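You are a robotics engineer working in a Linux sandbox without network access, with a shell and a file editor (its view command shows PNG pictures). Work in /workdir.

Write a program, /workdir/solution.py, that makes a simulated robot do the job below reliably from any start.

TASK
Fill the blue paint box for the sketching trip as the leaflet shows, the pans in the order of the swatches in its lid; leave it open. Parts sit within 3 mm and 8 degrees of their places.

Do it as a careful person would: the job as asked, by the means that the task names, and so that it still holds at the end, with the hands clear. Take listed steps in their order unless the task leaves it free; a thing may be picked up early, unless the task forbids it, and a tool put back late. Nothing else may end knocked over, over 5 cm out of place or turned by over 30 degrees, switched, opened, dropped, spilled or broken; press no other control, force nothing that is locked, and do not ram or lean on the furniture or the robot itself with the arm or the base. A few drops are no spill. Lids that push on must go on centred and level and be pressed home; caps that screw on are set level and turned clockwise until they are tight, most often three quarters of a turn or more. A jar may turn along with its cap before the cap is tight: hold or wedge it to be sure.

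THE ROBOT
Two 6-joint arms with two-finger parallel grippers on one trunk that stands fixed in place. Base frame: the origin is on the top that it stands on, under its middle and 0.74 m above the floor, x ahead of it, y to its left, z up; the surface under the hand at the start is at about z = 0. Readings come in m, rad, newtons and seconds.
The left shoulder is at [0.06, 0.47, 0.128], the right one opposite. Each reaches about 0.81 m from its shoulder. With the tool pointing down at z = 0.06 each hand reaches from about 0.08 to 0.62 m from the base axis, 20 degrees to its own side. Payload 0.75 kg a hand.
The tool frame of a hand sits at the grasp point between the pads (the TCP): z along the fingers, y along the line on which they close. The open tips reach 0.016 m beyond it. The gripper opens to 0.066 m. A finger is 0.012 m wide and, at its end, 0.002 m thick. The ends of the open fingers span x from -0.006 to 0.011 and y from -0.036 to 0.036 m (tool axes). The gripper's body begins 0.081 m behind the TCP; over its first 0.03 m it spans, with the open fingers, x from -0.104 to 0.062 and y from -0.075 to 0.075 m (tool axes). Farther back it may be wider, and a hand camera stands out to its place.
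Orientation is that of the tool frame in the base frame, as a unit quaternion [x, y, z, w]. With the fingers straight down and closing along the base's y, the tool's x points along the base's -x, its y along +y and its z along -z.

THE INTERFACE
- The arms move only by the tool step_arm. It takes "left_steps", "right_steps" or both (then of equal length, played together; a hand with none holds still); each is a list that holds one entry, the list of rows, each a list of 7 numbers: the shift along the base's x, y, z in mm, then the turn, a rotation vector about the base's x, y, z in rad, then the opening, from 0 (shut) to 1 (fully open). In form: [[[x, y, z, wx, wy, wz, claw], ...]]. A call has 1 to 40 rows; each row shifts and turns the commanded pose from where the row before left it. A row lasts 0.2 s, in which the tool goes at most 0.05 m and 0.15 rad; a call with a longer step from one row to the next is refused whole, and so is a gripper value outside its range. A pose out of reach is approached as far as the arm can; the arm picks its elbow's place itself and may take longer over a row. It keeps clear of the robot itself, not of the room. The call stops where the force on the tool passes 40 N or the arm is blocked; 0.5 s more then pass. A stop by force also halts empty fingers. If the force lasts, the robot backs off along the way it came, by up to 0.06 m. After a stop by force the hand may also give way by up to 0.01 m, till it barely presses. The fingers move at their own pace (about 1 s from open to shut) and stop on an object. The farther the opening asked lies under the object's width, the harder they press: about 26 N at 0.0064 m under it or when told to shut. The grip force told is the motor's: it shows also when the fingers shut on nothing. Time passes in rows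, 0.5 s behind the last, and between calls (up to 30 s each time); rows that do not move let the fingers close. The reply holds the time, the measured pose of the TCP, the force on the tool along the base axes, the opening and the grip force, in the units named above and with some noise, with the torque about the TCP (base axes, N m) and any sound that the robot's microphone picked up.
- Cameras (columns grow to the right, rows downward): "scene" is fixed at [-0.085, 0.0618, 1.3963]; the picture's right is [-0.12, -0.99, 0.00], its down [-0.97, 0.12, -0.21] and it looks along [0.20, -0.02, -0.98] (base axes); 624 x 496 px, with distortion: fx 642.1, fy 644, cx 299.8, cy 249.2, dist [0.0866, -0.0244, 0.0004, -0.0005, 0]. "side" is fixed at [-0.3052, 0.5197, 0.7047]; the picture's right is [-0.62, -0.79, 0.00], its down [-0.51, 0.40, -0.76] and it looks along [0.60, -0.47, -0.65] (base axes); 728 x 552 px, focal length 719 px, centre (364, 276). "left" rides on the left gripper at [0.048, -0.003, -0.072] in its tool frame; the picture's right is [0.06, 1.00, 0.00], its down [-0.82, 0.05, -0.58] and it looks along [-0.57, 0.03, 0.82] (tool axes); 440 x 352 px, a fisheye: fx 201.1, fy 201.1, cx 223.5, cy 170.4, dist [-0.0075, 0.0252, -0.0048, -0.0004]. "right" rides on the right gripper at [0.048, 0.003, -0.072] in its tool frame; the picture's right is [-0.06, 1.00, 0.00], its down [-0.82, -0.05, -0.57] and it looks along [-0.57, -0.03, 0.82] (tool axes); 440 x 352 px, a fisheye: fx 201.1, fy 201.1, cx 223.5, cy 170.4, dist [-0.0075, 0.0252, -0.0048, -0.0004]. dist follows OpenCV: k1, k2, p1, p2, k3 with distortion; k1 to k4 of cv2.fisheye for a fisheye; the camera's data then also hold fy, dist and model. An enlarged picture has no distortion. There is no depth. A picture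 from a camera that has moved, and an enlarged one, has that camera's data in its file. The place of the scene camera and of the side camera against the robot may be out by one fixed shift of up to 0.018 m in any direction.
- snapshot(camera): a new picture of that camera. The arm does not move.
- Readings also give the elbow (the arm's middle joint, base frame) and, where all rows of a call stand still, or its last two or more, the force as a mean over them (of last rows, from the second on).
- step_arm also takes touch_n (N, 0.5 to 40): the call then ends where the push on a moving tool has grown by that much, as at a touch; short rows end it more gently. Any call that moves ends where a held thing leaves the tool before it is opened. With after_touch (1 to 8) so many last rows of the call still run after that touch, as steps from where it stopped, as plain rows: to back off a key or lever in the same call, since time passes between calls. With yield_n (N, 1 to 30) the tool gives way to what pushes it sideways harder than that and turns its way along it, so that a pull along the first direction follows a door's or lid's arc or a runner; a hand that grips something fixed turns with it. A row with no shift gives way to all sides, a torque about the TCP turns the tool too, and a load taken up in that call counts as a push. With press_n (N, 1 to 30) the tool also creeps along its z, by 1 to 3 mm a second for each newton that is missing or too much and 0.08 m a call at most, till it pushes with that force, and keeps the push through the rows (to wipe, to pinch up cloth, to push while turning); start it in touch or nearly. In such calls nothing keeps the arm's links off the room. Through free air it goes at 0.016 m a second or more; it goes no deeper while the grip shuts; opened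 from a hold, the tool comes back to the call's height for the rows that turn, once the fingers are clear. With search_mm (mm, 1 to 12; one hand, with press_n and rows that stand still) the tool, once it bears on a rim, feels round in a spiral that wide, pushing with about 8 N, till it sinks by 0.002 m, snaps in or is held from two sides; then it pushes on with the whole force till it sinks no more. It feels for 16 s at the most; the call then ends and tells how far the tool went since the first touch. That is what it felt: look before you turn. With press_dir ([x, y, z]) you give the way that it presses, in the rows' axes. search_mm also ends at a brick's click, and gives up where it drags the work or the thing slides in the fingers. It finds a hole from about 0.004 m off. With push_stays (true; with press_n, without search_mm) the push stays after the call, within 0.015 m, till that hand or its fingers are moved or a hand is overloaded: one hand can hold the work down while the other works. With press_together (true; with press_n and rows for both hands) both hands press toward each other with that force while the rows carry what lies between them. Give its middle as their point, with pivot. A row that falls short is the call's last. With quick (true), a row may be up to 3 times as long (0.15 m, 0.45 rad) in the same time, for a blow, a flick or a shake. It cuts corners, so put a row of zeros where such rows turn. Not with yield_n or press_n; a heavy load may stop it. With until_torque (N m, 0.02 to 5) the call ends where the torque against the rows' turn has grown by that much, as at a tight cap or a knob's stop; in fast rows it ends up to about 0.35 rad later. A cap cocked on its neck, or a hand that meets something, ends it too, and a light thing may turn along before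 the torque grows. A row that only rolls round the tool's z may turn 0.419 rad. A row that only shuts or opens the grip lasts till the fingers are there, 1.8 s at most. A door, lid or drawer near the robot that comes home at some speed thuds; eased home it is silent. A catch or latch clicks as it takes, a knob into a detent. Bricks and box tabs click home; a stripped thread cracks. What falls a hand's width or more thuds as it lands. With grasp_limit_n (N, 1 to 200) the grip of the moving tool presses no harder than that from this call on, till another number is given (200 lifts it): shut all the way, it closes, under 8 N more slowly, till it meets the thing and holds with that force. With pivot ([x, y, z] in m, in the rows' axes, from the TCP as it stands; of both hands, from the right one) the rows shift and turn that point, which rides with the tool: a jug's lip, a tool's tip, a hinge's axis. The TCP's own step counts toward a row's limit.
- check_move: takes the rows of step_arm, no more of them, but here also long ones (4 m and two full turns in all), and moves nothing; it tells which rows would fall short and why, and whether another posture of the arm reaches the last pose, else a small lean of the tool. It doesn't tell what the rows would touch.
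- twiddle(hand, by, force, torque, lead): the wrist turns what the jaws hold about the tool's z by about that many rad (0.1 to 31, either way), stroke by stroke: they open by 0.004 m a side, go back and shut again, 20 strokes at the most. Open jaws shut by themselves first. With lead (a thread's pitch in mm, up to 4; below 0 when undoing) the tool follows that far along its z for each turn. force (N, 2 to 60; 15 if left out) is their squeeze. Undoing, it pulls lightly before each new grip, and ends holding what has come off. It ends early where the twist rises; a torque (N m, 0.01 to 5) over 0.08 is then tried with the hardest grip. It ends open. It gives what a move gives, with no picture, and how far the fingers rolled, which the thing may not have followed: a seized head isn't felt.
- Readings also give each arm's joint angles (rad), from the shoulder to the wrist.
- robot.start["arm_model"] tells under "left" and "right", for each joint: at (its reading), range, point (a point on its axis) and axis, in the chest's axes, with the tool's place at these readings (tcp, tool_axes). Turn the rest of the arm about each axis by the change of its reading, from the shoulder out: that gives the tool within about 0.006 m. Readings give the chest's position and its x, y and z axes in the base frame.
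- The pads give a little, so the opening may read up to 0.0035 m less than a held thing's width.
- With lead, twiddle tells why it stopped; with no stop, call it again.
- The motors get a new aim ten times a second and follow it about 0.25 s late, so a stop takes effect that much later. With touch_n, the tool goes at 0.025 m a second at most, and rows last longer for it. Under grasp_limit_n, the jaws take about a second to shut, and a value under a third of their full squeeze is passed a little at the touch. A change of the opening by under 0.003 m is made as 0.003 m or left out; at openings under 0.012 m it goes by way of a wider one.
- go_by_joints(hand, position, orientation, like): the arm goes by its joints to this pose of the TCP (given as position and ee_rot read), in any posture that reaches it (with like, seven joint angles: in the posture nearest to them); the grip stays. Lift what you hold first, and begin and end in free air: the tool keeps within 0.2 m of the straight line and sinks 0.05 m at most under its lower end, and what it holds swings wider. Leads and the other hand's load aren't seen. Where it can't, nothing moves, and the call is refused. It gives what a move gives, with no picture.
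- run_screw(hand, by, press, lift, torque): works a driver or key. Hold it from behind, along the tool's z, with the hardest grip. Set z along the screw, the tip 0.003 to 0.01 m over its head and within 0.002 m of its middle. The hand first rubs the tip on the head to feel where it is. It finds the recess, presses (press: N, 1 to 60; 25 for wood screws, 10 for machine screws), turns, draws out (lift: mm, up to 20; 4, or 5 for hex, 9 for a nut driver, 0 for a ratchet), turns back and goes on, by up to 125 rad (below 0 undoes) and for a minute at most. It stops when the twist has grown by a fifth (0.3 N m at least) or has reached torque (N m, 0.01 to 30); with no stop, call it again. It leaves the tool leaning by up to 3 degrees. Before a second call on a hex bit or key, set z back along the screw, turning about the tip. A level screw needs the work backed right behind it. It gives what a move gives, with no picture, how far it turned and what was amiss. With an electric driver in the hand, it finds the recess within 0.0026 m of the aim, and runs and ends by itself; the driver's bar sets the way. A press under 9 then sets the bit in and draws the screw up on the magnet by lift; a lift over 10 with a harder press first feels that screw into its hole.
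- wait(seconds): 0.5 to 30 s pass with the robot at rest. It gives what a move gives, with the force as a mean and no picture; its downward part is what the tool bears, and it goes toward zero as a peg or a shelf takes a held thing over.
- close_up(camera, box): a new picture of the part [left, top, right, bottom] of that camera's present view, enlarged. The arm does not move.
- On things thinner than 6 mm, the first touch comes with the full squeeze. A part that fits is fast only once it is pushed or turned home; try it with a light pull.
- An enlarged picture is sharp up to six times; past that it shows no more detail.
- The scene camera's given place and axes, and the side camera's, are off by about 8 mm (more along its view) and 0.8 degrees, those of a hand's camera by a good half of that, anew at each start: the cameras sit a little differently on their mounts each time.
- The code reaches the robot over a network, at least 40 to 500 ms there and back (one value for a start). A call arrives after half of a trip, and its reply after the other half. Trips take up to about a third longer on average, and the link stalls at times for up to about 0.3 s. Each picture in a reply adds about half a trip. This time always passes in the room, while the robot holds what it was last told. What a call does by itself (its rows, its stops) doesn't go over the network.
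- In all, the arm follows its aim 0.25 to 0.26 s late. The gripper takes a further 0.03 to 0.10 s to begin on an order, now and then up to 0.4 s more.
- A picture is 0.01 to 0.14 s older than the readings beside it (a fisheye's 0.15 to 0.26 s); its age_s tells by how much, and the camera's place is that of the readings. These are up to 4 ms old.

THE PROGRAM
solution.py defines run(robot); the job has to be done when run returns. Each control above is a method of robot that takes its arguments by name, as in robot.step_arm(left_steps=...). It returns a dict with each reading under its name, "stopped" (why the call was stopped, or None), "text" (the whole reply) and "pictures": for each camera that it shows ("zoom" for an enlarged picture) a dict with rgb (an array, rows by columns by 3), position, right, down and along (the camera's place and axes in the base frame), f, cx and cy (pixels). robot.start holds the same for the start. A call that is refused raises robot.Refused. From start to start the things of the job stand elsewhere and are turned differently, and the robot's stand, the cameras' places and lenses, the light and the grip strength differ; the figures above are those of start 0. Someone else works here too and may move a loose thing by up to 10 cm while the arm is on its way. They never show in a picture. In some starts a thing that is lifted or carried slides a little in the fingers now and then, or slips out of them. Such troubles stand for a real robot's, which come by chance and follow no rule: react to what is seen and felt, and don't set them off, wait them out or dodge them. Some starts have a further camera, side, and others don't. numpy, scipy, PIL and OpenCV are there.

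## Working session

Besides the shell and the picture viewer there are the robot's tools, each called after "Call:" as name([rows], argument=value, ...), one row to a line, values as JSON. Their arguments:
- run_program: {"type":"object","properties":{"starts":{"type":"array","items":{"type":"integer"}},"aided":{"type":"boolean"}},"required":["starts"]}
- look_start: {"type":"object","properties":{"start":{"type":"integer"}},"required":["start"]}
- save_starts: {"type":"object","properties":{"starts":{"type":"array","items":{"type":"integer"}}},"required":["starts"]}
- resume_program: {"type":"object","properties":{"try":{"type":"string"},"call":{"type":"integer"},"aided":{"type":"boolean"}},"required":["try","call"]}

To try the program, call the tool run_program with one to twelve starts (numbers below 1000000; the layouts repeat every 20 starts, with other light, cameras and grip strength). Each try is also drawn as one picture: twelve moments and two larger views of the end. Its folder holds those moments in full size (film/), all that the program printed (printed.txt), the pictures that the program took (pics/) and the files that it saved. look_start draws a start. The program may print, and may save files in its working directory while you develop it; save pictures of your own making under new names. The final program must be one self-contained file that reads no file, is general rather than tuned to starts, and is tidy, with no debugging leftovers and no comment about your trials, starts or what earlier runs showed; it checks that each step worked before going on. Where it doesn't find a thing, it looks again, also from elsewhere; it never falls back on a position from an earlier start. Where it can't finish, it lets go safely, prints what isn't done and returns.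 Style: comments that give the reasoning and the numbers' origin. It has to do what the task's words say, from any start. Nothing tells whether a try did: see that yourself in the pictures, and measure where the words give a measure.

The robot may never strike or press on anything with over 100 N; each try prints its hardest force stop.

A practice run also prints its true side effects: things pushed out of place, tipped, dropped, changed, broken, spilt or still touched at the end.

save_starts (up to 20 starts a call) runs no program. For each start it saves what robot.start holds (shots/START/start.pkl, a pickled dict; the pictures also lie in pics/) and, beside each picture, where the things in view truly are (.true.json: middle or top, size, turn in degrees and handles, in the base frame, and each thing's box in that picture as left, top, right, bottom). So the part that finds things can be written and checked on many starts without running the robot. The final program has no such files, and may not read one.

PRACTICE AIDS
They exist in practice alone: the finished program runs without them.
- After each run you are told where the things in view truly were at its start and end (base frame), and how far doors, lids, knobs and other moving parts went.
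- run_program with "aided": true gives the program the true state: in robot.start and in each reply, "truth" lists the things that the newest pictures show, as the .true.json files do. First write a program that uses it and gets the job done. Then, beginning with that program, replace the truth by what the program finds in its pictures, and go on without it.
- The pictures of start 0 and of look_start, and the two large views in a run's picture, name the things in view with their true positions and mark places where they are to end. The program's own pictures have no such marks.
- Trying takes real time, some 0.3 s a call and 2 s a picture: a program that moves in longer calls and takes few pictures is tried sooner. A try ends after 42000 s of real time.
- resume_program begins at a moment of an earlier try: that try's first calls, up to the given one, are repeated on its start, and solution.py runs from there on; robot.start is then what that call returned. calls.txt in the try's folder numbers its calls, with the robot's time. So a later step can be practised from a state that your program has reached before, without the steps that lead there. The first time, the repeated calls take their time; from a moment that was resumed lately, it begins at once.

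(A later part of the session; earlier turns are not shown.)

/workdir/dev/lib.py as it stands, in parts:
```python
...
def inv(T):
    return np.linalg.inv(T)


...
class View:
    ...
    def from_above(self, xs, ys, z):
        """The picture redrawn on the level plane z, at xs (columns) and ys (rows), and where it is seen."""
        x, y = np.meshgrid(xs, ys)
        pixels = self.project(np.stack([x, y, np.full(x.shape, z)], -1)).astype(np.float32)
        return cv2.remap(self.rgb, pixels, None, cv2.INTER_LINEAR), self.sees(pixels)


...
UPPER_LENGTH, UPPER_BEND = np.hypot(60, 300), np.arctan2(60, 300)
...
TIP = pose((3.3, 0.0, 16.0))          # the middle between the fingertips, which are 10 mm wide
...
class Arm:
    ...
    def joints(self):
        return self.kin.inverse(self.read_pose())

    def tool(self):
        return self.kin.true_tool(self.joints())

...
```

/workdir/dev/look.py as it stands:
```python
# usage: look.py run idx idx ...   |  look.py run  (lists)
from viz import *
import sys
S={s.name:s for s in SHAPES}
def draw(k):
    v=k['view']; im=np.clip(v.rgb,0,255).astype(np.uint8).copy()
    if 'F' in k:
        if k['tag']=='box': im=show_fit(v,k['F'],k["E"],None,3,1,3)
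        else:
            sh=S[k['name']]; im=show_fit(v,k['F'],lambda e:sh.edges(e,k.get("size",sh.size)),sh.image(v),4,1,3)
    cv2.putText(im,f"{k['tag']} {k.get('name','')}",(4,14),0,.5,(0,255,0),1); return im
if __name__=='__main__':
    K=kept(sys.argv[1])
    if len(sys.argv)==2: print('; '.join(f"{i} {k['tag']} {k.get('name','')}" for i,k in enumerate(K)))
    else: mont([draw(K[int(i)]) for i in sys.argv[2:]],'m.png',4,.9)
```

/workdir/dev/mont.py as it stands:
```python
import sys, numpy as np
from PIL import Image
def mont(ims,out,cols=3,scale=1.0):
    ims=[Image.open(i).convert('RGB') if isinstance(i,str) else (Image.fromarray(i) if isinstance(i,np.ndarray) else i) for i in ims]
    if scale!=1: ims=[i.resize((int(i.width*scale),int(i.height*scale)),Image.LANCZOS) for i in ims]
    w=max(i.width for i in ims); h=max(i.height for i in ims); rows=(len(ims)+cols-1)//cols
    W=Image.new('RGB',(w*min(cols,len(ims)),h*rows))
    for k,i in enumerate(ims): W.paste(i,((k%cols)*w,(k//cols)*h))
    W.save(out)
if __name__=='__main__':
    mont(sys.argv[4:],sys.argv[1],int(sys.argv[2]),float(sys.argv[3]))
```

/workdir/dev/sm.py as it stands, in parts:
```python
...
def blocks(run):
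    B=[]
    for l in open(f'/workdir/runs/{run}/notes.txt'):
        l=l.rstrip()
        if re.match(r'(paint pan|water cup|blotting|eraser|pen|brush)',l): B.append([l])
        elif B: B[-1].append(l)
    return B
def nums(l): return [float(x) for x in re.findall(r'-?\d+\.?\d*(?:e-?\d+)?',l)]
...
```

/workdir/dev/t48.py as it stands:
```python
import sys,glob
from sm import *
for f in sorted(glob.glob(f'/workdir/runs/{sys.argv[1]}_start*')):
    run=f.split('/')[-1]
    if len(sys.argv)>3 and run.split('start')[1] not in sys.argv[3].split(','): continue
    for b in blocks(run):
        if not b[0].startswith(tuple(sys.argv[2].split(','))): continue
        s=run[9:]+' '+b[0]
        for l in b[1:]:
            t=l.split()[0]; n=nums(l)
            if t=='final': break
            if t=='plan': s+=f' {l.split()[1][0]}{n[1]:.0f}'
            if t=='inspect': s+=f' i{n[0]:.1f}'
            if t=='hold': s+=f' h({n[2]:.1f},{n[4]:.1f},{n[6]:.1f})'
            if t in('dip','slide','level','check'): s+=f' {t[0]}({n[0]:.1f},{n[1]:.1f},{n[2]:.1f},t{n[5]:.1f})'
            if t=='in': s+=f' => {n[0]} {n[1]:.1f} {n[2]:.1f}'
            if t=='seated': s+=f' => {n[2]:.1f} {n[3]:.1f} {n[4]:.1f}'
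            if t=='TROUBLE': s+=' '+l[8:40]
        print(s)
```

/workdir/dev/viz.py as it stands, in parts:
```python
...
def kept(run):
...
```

View /workdir/dev/m.png

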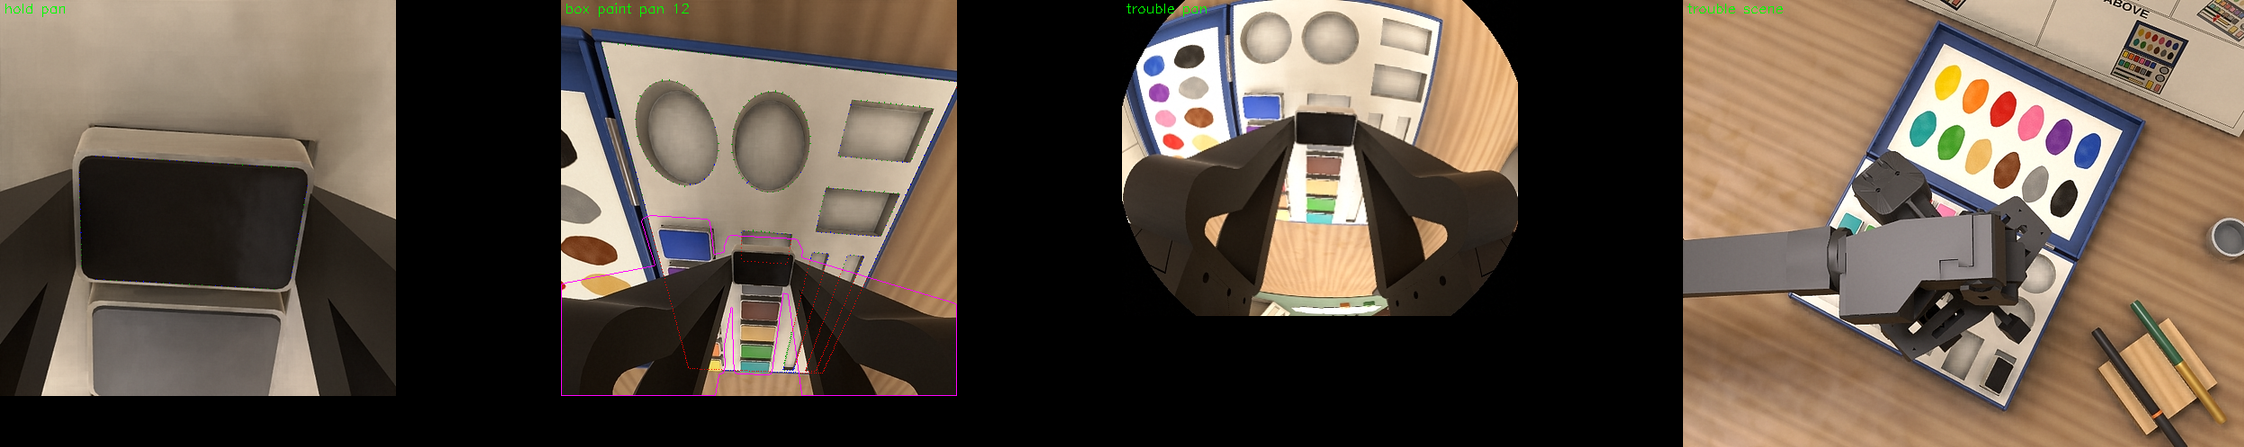

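```bash
cd /workdir/dev; python3 - <<EOF
from viz import *
np.set_printoptions(precision=2, suppress=True, linewidth=200)
K=kept('017_start18')
for i in list(range(60,92)):
    k=K[i]; v=k['view']
    if hasattr(v,'joints'): print(i,k['tag'],k.get('name'),v.joints,'bend',round(v.joints[2]-UPPER_BEND,2),(v.tool@TIP)[:3,3].round())
EOF
grep -n "calibrated" ../runs/017_start18/notes.txt | cut -c1-220; n=$(grep -n "^paint pan 12" ../runs/017_start18/notes.txt | head -1 | cut -d: -f1); sed -n "$((n+25)),$((n+190))p" ../runs/017_start18/notes.txt | grep -v "  find " | cut -c1-150 | head -30
```

```text
60 hold pan [ 1.1   0.75  1.06 -0.04  1.33  2.62] bend 0.87 [301. -10.  21.]
61 seated pan [ 1.1   0.72  1.02 -0.04  1.4   2.62] bend 0.82 [304.  -8.  46.]
62 box paint pan 9 [ 1.1   0.72  1.02 -0.04  1.4   2.62] bend 0.82 [304.  -8.  46.]
63 inspect pan [ 1.2   0.19  1.93 -0.04  1.02  1.91] bend 1.73 [186. 124.  37.]
64 hold pan [ 1.07  0.8   0.9   0.1   1.39 -0.57] bend 0.71 [301. -34.  39.]
65 box paint pan 10 [ 1.07  0.8   0.9   0.1   1.39 -0.57] bend 0.71 [301. -34.  39.]
66 hold pan [ 1.13  0.87  0.84 -0.04  1.42 -0.5 ] bend 0.65 [301. -35.  18.]
67 seated pan [ 1.14  0.86  0.77 -0.04  1.49 -0.5 ] bend 0.58 [298. -39.  43.]
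68 box paint pan 10 [ 1.14  0.86  0.77 -0.04  1.49 -0.5 ] bend 0.58 [298. -39.  43.]
69 inspect pan [ 1.29 -0.18  2.38 -0.07  0.96  1.65] bend 2.18 [122. 237.  41.]
70 hold pan [ 1.15  0.81  0.89 -0.06  1.3  -0.47] bend 0.69 [301. -57.  39.]
71 box paint pan 11 [ 1.15  0.81  0.89 -0.06  1.3  -0.47] bend 0.69 [301. -57.  39.]
72 hold pan [ 1.15  0.99  0.61 -0.05  1.55 -0.47] bend 0.41 [296. -55.  20.]
73 seated pan [ 1.16  1.    0.5  -0.05  1.65 -0.47] bend 0.3 [296. -54.  47.]
74 box paint pan 11 [ 1.16  1.    0.5  -0.05  1.65 -0.47] bend 0.3 [296. -54.  47.]
75 inspect pan [ 0.45  0.67  1.16 -0.06  1.33  2.16] bend 0.97 [520. 253.  34.]
76 hold pan [ 1.18  0.85  0.81 -0.07  1.33  2.67] bend 0.62 [293. -78.  41.]
77 box paint pan 12 [ 1.18  0.85  0.81 -0.07  1.33  2.67] bend 0.62 [293. -78.  41.]
78 hold pan [ 1.17  1.11  0.36 -0.04  1.67  2.66] bend 0.16 [293. -78.  24.]
79 hold pan [ 1.16  1.13  0.25 -0.04  1.76  2.66] bend 0.06 [293. -75.  44.]
80 box paint pan 12 [ 1.16  1.13  0.25 -0.04  1.76  2.66] bend 0.06 [293. -75.  44.]
81 trouble pan [ 1.17  1.06  0.34 -0.05  1.69  2.66] bend 0.15 [293. -79.  58.]
83 inspect pan [ 0.89  0.03  1.9   0.04  1.26 -0.11] bend 1.7 [ 260. -201.  106.]
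85 inspect pan [ 1.2   1.05  0.34 -0.03  1.76  2.32] bend 0.15 [268. -74.  66.]
87 inspect pan [ 0.9   0.02  1.9   0.04  1.24 -0.09] bend 1.7 [ 261. -196.  110.]
89 inspect pan [0.99 0.05 1.86 0.03 1.26 0.33] bend 1.66 [ 239. -171.  112.]
90 inspect cup [0.43 0.35 1.67 0.04 1.15 0.43] bend 1.47 [ 435. -282.   46.]
91 hold cup [0.8  0.38 1.62 0.15 1.18 2.39] bend 1.42 [ 334. -131.   47.]
12:calibrated left 9 [ 0. -0.  0.  0.  0.  0.] [-26.25  -1.2   10.19  53.16  -6.22 -20.    -6.55  -0.24  -2.09 -11.79  -2.04   0.8    0.28   0.02  -0.39   3.44  -0.06   0.49]
23:calibrated right 9 [ 0.  0.  0.  0.  0. -0.] [ 18.65  -5.62  -4.77 -38.42 -24.9   33.76   8.88  -5.76   2.43 -10.69  -1.64  -0.49  -0.13   0.21   0.05  -0.26  -0.85   0.59]
paint pan 12
find_box 0.55 396 [291.96 -45.75  17.02   0.    -0.    -1.66]
   match paint pan 12 [0.03 0.04 0.05 0.03 0.05 0.02 0.03 0.05 0.05 0.05 0.38] 5
   plan right 1.96  [ 0.  -0.   6.3  0.   0.   0. ]
   inspect 0.27 24 [ -3.48  -2.55 -15.33  -6.29  22.71   1.23]
TROUBLE it isn't where it was seen
paint pan 12
find_box 0.56 404 [292.02 -45.71  17.02   0.    -0.    -1.66]
   match paint pan 12 [0.03 0.05 0.03 0.05 0.05 0.02 0.02 0.05 0.05 0.05] 6
   plan left 1.86  [-0.   -0.    7.17  0.    0.17 -0.  ]
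   inspect 0.1 9 [-0.39 -0.24 -5.24 -9.33 -1.19  6.18]
TROUBLE it isn't where it was seen
paint pan 12
find_box 0.56 401 [292.01 -45.71  17.02   0.    -0.    -1.66]
   match paint pan 12 [0.04 0.05 0.05 0.03 0.05 0.02 0.03 0.05 0.05] 5
   plan right 1.96  [-0.  -0.   6.3  0.   0.   0. ]
   inspect 0.22 15 [-4.14  1.35 -6.88 -3.14 -5.5   5.2 ]
TROUBLE it isn't where it was seen
paint pan 12
TROUBLE the left arm was stopped: stopped in row 2 (left hand): the force on the tool passed its limit at 40 N (the readings are from after the stop) 
paint pan 12
find_box 0.57 410 [292.02 -45.71  17.02   0.    -0.    -1.66]
   match paint pan 12 [0.04 0.05 0.05 0.03 0.05 0.02 0.02 0.03 0.06 0.05 0.05 0.05] 6
   plan right 1.96  [-0.   0.   6.3 -0.   0.  -0. ]
   inspect 0.0 0 [ -0.   0. -13.   0.   0.  -0.]
TROUBLE it isn't where it was seen
paint pan 12
TROUBLE the left arm was stopped: stopped in row 2 (left hand): the force on the tool passed its limit at 40 N (the readings are from after the stop) 
water cup 1
   plan right 1.96  [ 0.  0. 13.  0.  0.  0.]
```

```bash
cd /workdir/dev; cat > t57.py <<'EOF'
# per-insertion statistics: usage t57.py RUN [x]
import sys,glob
from sm import *
import numpy as np
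np.set_printoptions(precision=1,suppress=True,linewidth=200)
R=[]
for f in sorted(glob.glob(f'/workdir/runs/{sys.argv[1]}_start*')):
    run=f.split('/')[-1]
    for b in blocks(run):
        if run=='017_start18' and b[0]=='paint pan 12': break
        cur=None
        for l in b[1:]:
            t=l.split()[0]; n=nums(l)
            if t=='final': break
            if t=='way': way=n
            if t=='above': cur=dict(run=run[9:],name=b[0],kind=b[0].split()[0],tr=[],ok=0,push=None,way=way); R.append(cur)
            if cur is None: continue
            if t in('above','again','dip','slide','level','check','home'): cur['tr'].append((t,n))
            if t=='box' and cur['push'] is None: cur['push']=np.hypot(*n[2:4])
            if t=='seated': cur['ok']=int(abs(n[4])<2.5 and np.hypot(n[2],n[3])<2.2 and np.hypot(n[5],n[6])<5)
            if t=='in': cur['ok']=int(abs(n[1])<2.7 and n[0]>.8 and n[2]<.75)
for kind in('paint','water','blotting','eraser','pen','brush'):
    S=[r for r in R if r['kind']==kind]; p=np.array([r['push'] for r in S if r['push'] is not None] or [0])
    ns=[sum(t=='slide' for t,n in r['tr']) for r in S]
    print(kind,sum(r['ok'] for r in S),'/',len(S),'slides',np.bincount(ns),'ok by slides',[sum(r['ok'] for r,k in zip(S,ns) if k==j) for j in range(4)],'push',np.percentile(p,[50,90,100]))
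if len(sys.argv)>2:
    for r in R:
        if not r['ok'] and r['kind'] in sys.argv[2].split(','): print(r['run'],r['name'][-6:],'e%.1f'%r['way'][0],' '.join(f"{t[0]}({n[0]:.1f},{n[1]:.1f},{n[2]:.1f}"+(f"..{n[3]:.1f}" if t in('level','check') else '')+")" for t,n in r['tr'] if t!='again'),'push',r['push'] and round(r['push'],1))
EOF
python3 t57.py 016; python3 t57.py 017 paint,water,blotting,eraser
```

```text
paint 95 / 127 slides [ 2 72 13 40] ok by slides [0, 65, 10, 20] push [0.3 1.7 4.7]
water 16 / 16 slides [ 0 16] ok by slides [0, 16, 0, 0] push [0.2 0.4 0.6]
blotting 9 / 9 slides [0 7 2] ok by slides [0, 7, 2, 0] push [0.2 0.6 0.6]
eraser 8 / 14 slides [0 7 2 5] ok by slides [0, 6, 1, 1] push [1.4 5.9 6.9]
pen 6 / 11 slides [0 5 5 1] ok by slides [0, 4, 1, 1] push [0. 0. 0.]
brush 3 / 15 slides [0 8 5 2] ok by slides [0, 1, 2, 0] push [0. 0. 0.]
paint 143 / 161 slides [ 0 55 36 70] ok by slides [0, 51, 29, 63] push [0.6 3.  6.5]
water 22 / 23 slides [ 0 21  2] ok by slides [0, 20, 2, 0] push [0.3 1.1 4.3]
blotting 10 / 11 slides [0 9 2] ok by slides [0, 9, 1, 0] push [0.6 0.8 1.4]
eraser 10 / 11 slides [0 1 5 5] ok by slides [0, 1, 5, 4] push [3.7 5.7 6.9]
pen 11 / 11 slides [0 5 6] ok by slides [0, 5, 6, 0] push [0. 0. 0.]
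brush 11 / 18 slides [ 0  5 13] ok by slides [0, 2, 9, 0] push [0. 0. 0.]
10 pan 11 e1.0 a(-2.7,-2.7,3.4) d(-1.7,-2.0,-2.6) s(0.8,0.1,-2.8) s(3.7,2.7,-0.7) l(3.1,2.1,-1.9..-1.7) c(3.0,2.1,-1.9..-1.5) push 2.8
10 eraser e1.0 a(-4.3,-2.5,3.1) d(-2.1,-1.6,-1.5) d(-2.2,-1.2,-3.6) s(0.2,1.1,-3.9) s(2.1,1.8,-4.4) s(6.2,4.4,-4.3) l(5.9,4.4,-5.8..-5.3) c(7.1,4.3,-5.5..-3.2) push None
11 pan 12 e1.0 a(-2.1,-1.5,3.7) d(-0.7,-3.3,-2.5) s(1.1,-3.4,-2.8) s(1.1,-3.3,-2.5) s(1.3,-2.9,-2.0) l(1.2,-1.7,-0.8..-0.6) c(1.2,-1.7,-0.9..-0.7) push 0.4
13  pan 6 e1.0 a(-2.6,-3.0,2.9) d(-1.8,-1.2,-1.7) s(0.3,-0.1,-3.3) s(1.4,1.2,-0.7) s(5.7,7.1,0.2) l(3.6,4.8,0.5..0.6) c(3.7,4.8,0.6..0.8) push 0.5
13  cup 2 e1.0 a(-2.5,-2.6,3.1) d(-2.6,-2.3,-2.8) s(3.1,3.3,-4.6) l(1.5,1.9,-8.2..-8.0) push None
14 pan 11 e1.0 a(-2.3,-1.8,1.3) d(-3.0,-1.6,-0.7) d(-3.0,-2.7,-2.3) s(0.0,-1.0,-2.3) s(1.6,0.0,-0.3) s(5.0,5.1,-0.0) l(1.5,5.3,0.5..0.6) c(1.5,5.4,0.4..0.6) push 0.5
14  block e1.0 a(-1.1,-1.9,3.1) d(-3.5,-2.2,-2.8) s(0.6,2.0,-4.9) s(2.9,2.0,-4.9) l(2.0,2.6,-7.9..-7.5) c(1.5,2.8,-9.4..-8.6) push 0.7
16 pan 12 e1.0 a(-3.7,-2.1,5.0) d(-1.6,-2.7,-1.9) s(0.8,-1.7,-1.2) s(4.3,3.9,0.9) l(1.9,3.4,0.4..0.5) c(1.8,3.4,0.7..0.8) push 0.2
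17  pan 4 e1.0 a(-2.0,-3.4,1.9) d(-2.8,-1.6,-1.2) d(-3.1,-2.3,-2.1) s(0.7,0.0,-1.6) s(0.9,0.0,-1.5) s(2.9,0.7,-0.3) l(2.9,4.8,0.1..0.2) c(2.3,4.8,0.4..0.6) push 1.6
17  pan 5 e1.0 a(-1.0,-3.2,-0.1) d(-1.1,-3.7,-1.9) s(0.5,-2.7,-1.8) s(0.6,-2.4,-1.4) s(0.9,-2.1,-0.9) l(1.5,3.5,0.7..0.8) c(1.4,3.5,0.6..0.7) push 0.3
18  pan 6 e1.0 a(-2.4,-2.4,1.5) d(-2.7,-3.5,-0.6) d(-2.6,-2.2,-1.7) s(1.9,3.9,-0.5) l(0.2,0.1,-2.2..-1.8) c(0.2,0.2,-2.0..-1.8) push 0.2
18  pan 9 e1.0 a(-3.3,-2.2,6.7) d(-3.8,-1.5,-1.1) d(-1.5,-2.3,-2.3) s(0.8,-1.6,-1.4) s(4.8,7.3,1.5) l(2.3,5.3,0.8..1.1) c(2.3,5.2,0.8..1.1) push 0.1
19  pan 3 e1.0 a(-1.0,-2.6,0.5) d(-0.9,-2.5,-1.5) s(0.9,0.3,-2.2) s(1.0,0.1,-2.3) s(0.7,0.3,-1.9) l(1.6,0.8,-1.4..-1.3) c(1.7,0.8,-1.4..-1.2) push 1.0
2 pan 12 e1.0 a(-2.1,-3.4,1.7) d(-3.0,-1.0,0.1) d(-2.6,-2.4,-2.3) s(1.4,1.1,-0.9) s(4.8,6.0,-0.2) l(2.5,6.3,0.1..0.6) c(2.5,6.2,0.1..0.6) push 0.3
3  pan 1 e1.0 a(-2.2,-0.8,2.6) d(-2.4,-3.1,-1.8) s(2.2,1.0,-0.7) l(-1.0,-0.8,-1.9..-1.8) c(-1.2,-0.8,-2.2..-1.8) push 1.9
3  pan 1 e0.8 a(-1.3,-2.0,2.1) d(-3.7,-3.1,-2.0) s(0.5,2.6,-0.3) l(-3.6,-2.3,-0.1..0.1) c(-3.6,-2.3,-0.2..0.2) push 0.7
3  pan 1 e0.6 a(-1.3,-2.9,1.1) d(-3.4,-2.8,-0.1) d(-2.9,-1.9,-2.0) s(2.1,3.7,-0.2) l(-3.4,1.2,1.0..1.4) c(-3.4,1.3,1.1..1.4) push None
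3 pan 11 e1.0 a(-1.9,-1.5,2.6) d(-2.9,-2.6,-1.3) d(-2.8,-2.4,-2.0) s(-0.0,-0.4,-2.1) s(0.4,-0.2,-1.7) s(2.3,1.0,-0.3) l(2.4,5.9,0.4..1.0) c(2.5,5.9,0.3..1.0) push 1.0
4  pan 2 e1.0 a(-2.1,-3.4,0.9) d(-2.5,-1.9,-1.3) d(-1.1,-1.7,-2.0) s(1.0,1.1,-1.1) s(5.1,7.1,0.1) l(4.6,6.6,-0.0..0.6) c(4.5,6.4,0.1..0.7) push 0.2
4  pan 2 e1.0 a(-2.8,-2.2,2.3) d(-1.3,-2.6,-1.8) s(1.3,1.7,-1.5) s(3.5,3.6,-0.5) l(1.8,1.1,-1.7..-1.6) c(1.8,1.2,-1.6..-1.5) push 2.5
4 pan 12 e1.0 a(-2.1,-3.6,0.6) d(-3.3,-2.8,0.6) d(-4.0,-1.4,-1.4) s(1.1,0.6,-1.6) s(5.0,7.5,-0.2) l(3.3,7.1,0.3..0.5) c(3.2,7.2,0.3..0.7) push 0.1
```

```bash
cd /workdir/dev; python3 t48.py 017 brush 19,13 | cut -c1-300;  python3 t48.py 017 pen,brush 2,3,4,10 | cut -c1-200; python3 - <<EOF
from look import *
K=kept('017_start19')
E=[k for k in K if k['tag']=='end']
def crop(k):
    v=k['view']; v.camera=inv(k['B'])@v.camera
    return np.clip(v.from_above(np.arange(-112,40,.25),np.arange(-22,-72,-.25),4)[0],0,255).astype(np.uint8)
H=[k for k in K if k['tag']=='hold' and k['name']=='brush']
mont([crop(k) for k in E[1:3]+E[-2:-1]],'m.png',3,.85)
EOF
```

```text
13 brush r50 i0.8 h(-1.0,1.7,7.4) d(-4.5,-0.5,-5.7,t10.3) s(1.3,-0.0,-8.3,t8.5) s(2.9,-0.1,-10.3,t7.4) l(-0.2,0.9,-7.9,t5.5) => 0.98 3.2 0.7 it doesn't lie in its groove
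13 brush l-50 i0.8 l-50 h(-0.1,1.0,0.0) d(-3.1,1.4,-4.8,t8.5) s(1.9,1.3,-6.7,t6.8) s(3.1,2.6,-8.7,t5.5) l(2.7,1.4,-5.8,t4.5) => 0.97 2.2 0.7
19 brush r50 i0.8 h(0.1,0.4,-0.3) d(-3.7,-0.2,-5.5,t3.8) s(2.3,-0.2,-6.0,t3.9) l(2.0,-0.7,-4.9,t1.6) => 0.98 -1.8 0.8 it doesn't lie in its groove
19 brush l-50 i0.8 l-50 h(0.9,0.4,-2.4) d(-3.2,-0.1,-5.5,t6.6) s(2.4,-0.6,-8.1,t4.4) l(1.1,-0.9,-7.5,t1.8) => 0.98 0.8 0.8 it doesn't lie in its groove
19 brush r50 i0.8 r50 h(0.1,-0.3,0.2) d(-3.0,-0.8,-6.2,t7.2) s(2.0,0.8,-8.5,t5.8) s(4.8,1.7,-8.1,t6.2) l(3.1,-0.1,-6.2,t4.1) => 0.96 0.8 0.8 it doesn't lie in its groove
19 brush r50 i0.7 r50 h(2.0,3.2,-0.9) d(-4.4,1.2,-4.8,t8.0) s(1.7,1.2,-8.4,t5.0) s(2.5,1.2,-10.1,t3.8) l(2.3,0.8,-6.2,t4.0) => 0.96 -1.2 0.9 it doesn't lie in its groove
19 brush l-50 i0.6 l-50 h(2.5,-2.4,-9.9) d(-3.9,-1.0,-6.3,t22.9) s(4.5,-1.2,-6.9,t21.8) l(3.9,-1.2,-5.5,t20.4) => 0.89 -12.0 1.0 it doesn't lie in its groove
19 brush l50 i0.8 l50 h(-0.1,-0.6,0.3) d(-5.6,0.1,-5.4,t6.9) s(2.0,-1.3,-6.6,t5.5) s(2.6,-1.8,-6.0,t7.1) l(1.2,-1.8,-6.6,t2.6) => 0.97 0.0 0.8 it doesn't lie in its groove
19 brush l-50 i0.9 l50 h(-0.1,1.4,1.6) d(-3.5,-0.9,-6.9,t6.3) s(2.2,-1.6,-8.3,t5.4) l(2.0,-1.2,-7.3,t3.0) => 0.99 -1.8 0.7
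10 pen r50 i0.9 h(0.1,0.4,-0.4) d(-3.5,0.2,-4.9,t4.9) s(2.1,0.1,-6.8,t3.3) s(3.7,1.3,-8.2,t2.8) l(2.7,0.4,-4.0,t2.1) => 0.96 0.2 0.4
10 brush r50 i0.9 h(0.4,0.6,-0.7) d(-3.7,-0.0,-5.6,t4.6) s(1.8,0.2,-8.0,t2.6) s(2.4,0.7,-10.5,t0.9) l(2.6,0.7,-6.6,t0.7) => 1.0 -1.2 0.6
2 pen r50 i0.9 h(0.1,0.2,0.1) d(-4.3,0.4,-5.9,t4.4) s(2.0,0.8,-9.6,t1.3) s(3.6,1.8,-9.5,t1.6) l(3.7,1.3,-5.4,t1.0) => 0.96 -1.8 0.4
2 brush r50 i0.8 h(0.1,0.2,-0.8) d(-4.0,-0.2,-4.4,t4.3) s(1.6,0.6,-7.2,t3.0) s(3.8,1.2,-8.8,t1.7) l(2.6,-1.7,-4.5,t0.9) => 1.0 -0.5 0.6
3 pen r50 i0.9 h(0.7,-1.3,-2.2) d(-3.7,0.1,-3.5,t7.7) d(-4.1,0.6,-6.5,t5.2) s(2.1,1.2,-9.1,t3.4) s(4.0,1.7,-12.2,t1.5) l(2.6,1.0,-6.7,t2.4) => 0.95 0.2 0.5
3 brush r50 i0.8 h(0.3,0.1,-0.3) d(-2.8,-0.2,-4.5,t5.9) s(2.6,-0.1,-9.8,t1.7) l(2.2,-0.9,-5.6,t1.4) => 0.99 -1.5 0.6
4 pen r50 i0.9 h(0.4,0.3,-0.4) d(-2.7,-0.9,-3.5,t6.5) d(-3.3,-0.3,-7.0,t2.5) s(2.6,0.1,-9.3,t0.7) l(2.7,0.2,-6.3,t0.6) => 0.95 -2.0 0.5
4 brush r50 i0.9 h(-0.3,0.2,-0.1) d(-3.2,1.0,-5.9,t4.1) s(1.6,0.7,-8.1,t2.2) s(2.6,0.8,-9.6,t1.5) l(1.1,0.1,-6.6,t0.9) => 0.99 0.0 0.7
```

View /workdir/dev/m.png

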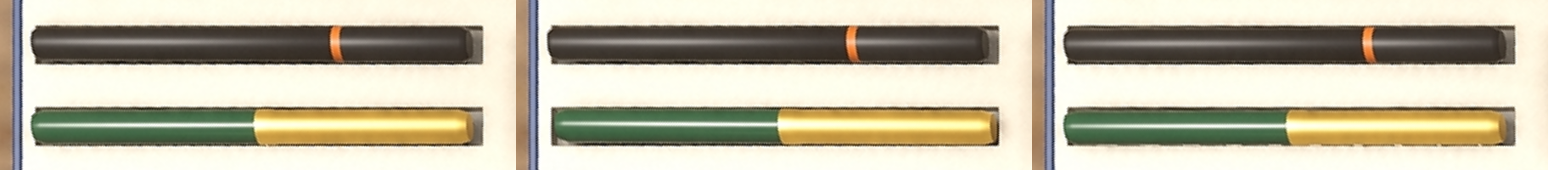

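```bash
cd /workdir/dev; n=$(grep -n "^paint pan 10" ../runs/017_start11/notes.txt | head -1 | cut -d: -f1); sed -n "$n,$((n+12))p" ../runs/017_start11/notes.txt | cut -c1-130; grep "find pan" ../runs/017_start11/notes.txt | head -13 | awk '{$1="";$2="";print}' | tr '\n' ';' | cut -c1-700; echo; for s in 13 14; do n=$(grep -n "^water cup 2" ../runs/017_start$s/notes.txt | head -1 | cut -d: -f1); m=$(grep -n "^blotting" ../runs/017_start$s/notes.txt | head -1 | cut -d: -f1); echo == $s; sed -n "$n,${m}p" ../runs/017_start$s/notes.txt | grep -E "find cup|inspect|TROUBLE|hold|seated|level|check|at \[" | cut -c1-110; done
```

```text
paint pan 10
   match paint pan 10 [0.47 0.01 0.14 0.13] 1
TROUBLE it lies where no hand can take it
paint pan 10
find_box 1.0 800 [302.28  72.21  17.01   0.    -0.    -1.54]
   find pen 0.42 [-34.  -67.2] 3 [74. 71. 71.]
   find pan 0.57 [ 303.6 -490.4] 93 [ 59. 118. 206.]
   find cup 0.83 [ 247.6 -266.4] 0 [126. 124. 119.]
   find blotting block 0.87 [222.  -89.6] 96 [257. 207.  58.]
   find eraser 0.82 [ 436.4 -112. ] 0 [253. 153. 128.]
   find pen 0.57 [ 314.8 -147.2] -105 [84. 61. 51.]
   find brush 0.62 [ 356.4 -156.8] -105 [186. 137.  81.]
   find cup 0.83 [ 502.  -213.6] 0 [117. 116. 112.]
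  0.94 [174.8 161.6] 67 [143. 87. 149.];  0.92 [122. 206.4] 114 [ 87. 172. 153.];  0.55 [ 303.6 -490.4] 93 [ 59. 118. 206.];  0.79 [242. 220.8] 0 [249. 205. 123.];  0.65 [242.8 288. ] 129 [249. 138. 161.];  0.92 [326. 253.6] 103 [255. 154. 77.];  0.9 [246. 338.4] 176 [255. 228. 76.];  0.95 [326. 380.8] 155 [ 79. 101. 180.];  0.81 [466. 194.4] 160 [154. 93. 65.];  0.79 [418.8 212.8] 176 [84. 78. 70.];  0.6 [392.4 255.2] 83 [185. 179. 173.];  0.89 [468.4 266.4] 88 [260. 73. 64.];  0.85 [459.6 386.4] 155 [100. 190. 75.];

== 13
   inspect 0.96 115 [-1.11  0.58  0.79 -0.01  0.23 -0.  ]
   hold 0.92 111 [ 0.03  0.34 -0.06  0.01  0.3  -0.  ] 35.2
      level [1.52 1.94] -8.2 -8.0 yaw -0.16 tip 3.9
   hold 0.38 46 [-0.69 -0.02  2.91 -0.21  3.81 -0.  ] 34.5
TROUBLE it isn't seen in the fingers
   find cup 0.86 [ 204.45 -118.34] 0 [126. 117. 105.]
   find cup 0.81 [178.05 -27.94] 0 [181. 168. 157.]
   find cup 0.76 [  88.4 -179.2] 0 [133. 128. 117.]
   inspect 0.38 46 [ 1.17 -0.39 -2.05 -1.18 -0.14  0.  ]
TROUBLE it isn't where it was seen
   find cup 0.71 [ 204.44 -118.32] 0 [125. 117. 105.]
   find cup 0.81 [178.04 -27.92] 0 [179. 168. 156.]
   find cup 0.76 [  88.4 -179.2] 0 [134. 128. 118.]
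   inspect 0.44 53 [ -0.47  -0.43 -10.71  -1.55  10.22  -0.  ]
TROUBLE it isn't where it was seen
   find cup 0.71 [ 204.44 -118.31] 0 [125. 117. 105.]
   find cup 0.66 [178.04 -27.91] 0 [180. 168. 156.]
   find cup 0.76 [  88.4 -179.2] 0 [133. 128. 118.]
   inspect 0.98 117 [-1.55 -0.13  0.53  0.01  0.23 -0.  ]
   hold 0.92 111 [-0.05 -0.04  0.5   0.01  0.46 -0.  ] 34.5
      level [2.52 0.42] -7.5 -7.5 yaw 0.03 tip 4.7
   hold 0.9 108 [-0.1   0.15  0.1   0.11  0.79 -0.  ] 34.5
      check [2.35 0.18] -7.8 -7.3 yaw 0.0 tip 4.7
   seated 1.0 0 [ 0.45 -0.57 -0.12 -0.05  0.35 -0.45] 1039.3
== 14
   inspect 0.3 36 [-0.5  -3.39 -0.03  0.03  0.03 -0.  ]
TROUBLE it isn't where it was seen
   find cup 0.65 [ -15.6 -200.8] 0 [131. 124. 115.]
   inspect 0.98 118 [ 1.01 -1.73 -0.4  -0.09 -0.1   0.  ]
   hold 0.98 118 [ 0.33 -0.13 -0.06 -0.03 -0.09  0.  ] 35.0
      level [1.19 1.24] -7.6 -7.4 yaw 0.2 tip 5.0
   hold 0.92 110 [-0.5  -0.04  0.09  0.35  0.87 -0.  ] 34.6
      check [0.85 1.14] -7.9 -7.3 yaw 0.15 tip 4.9
   seated 1.0 0 [ 0.71  0.01  0.17 -0.03  0.19 -0.04] 817.3
```

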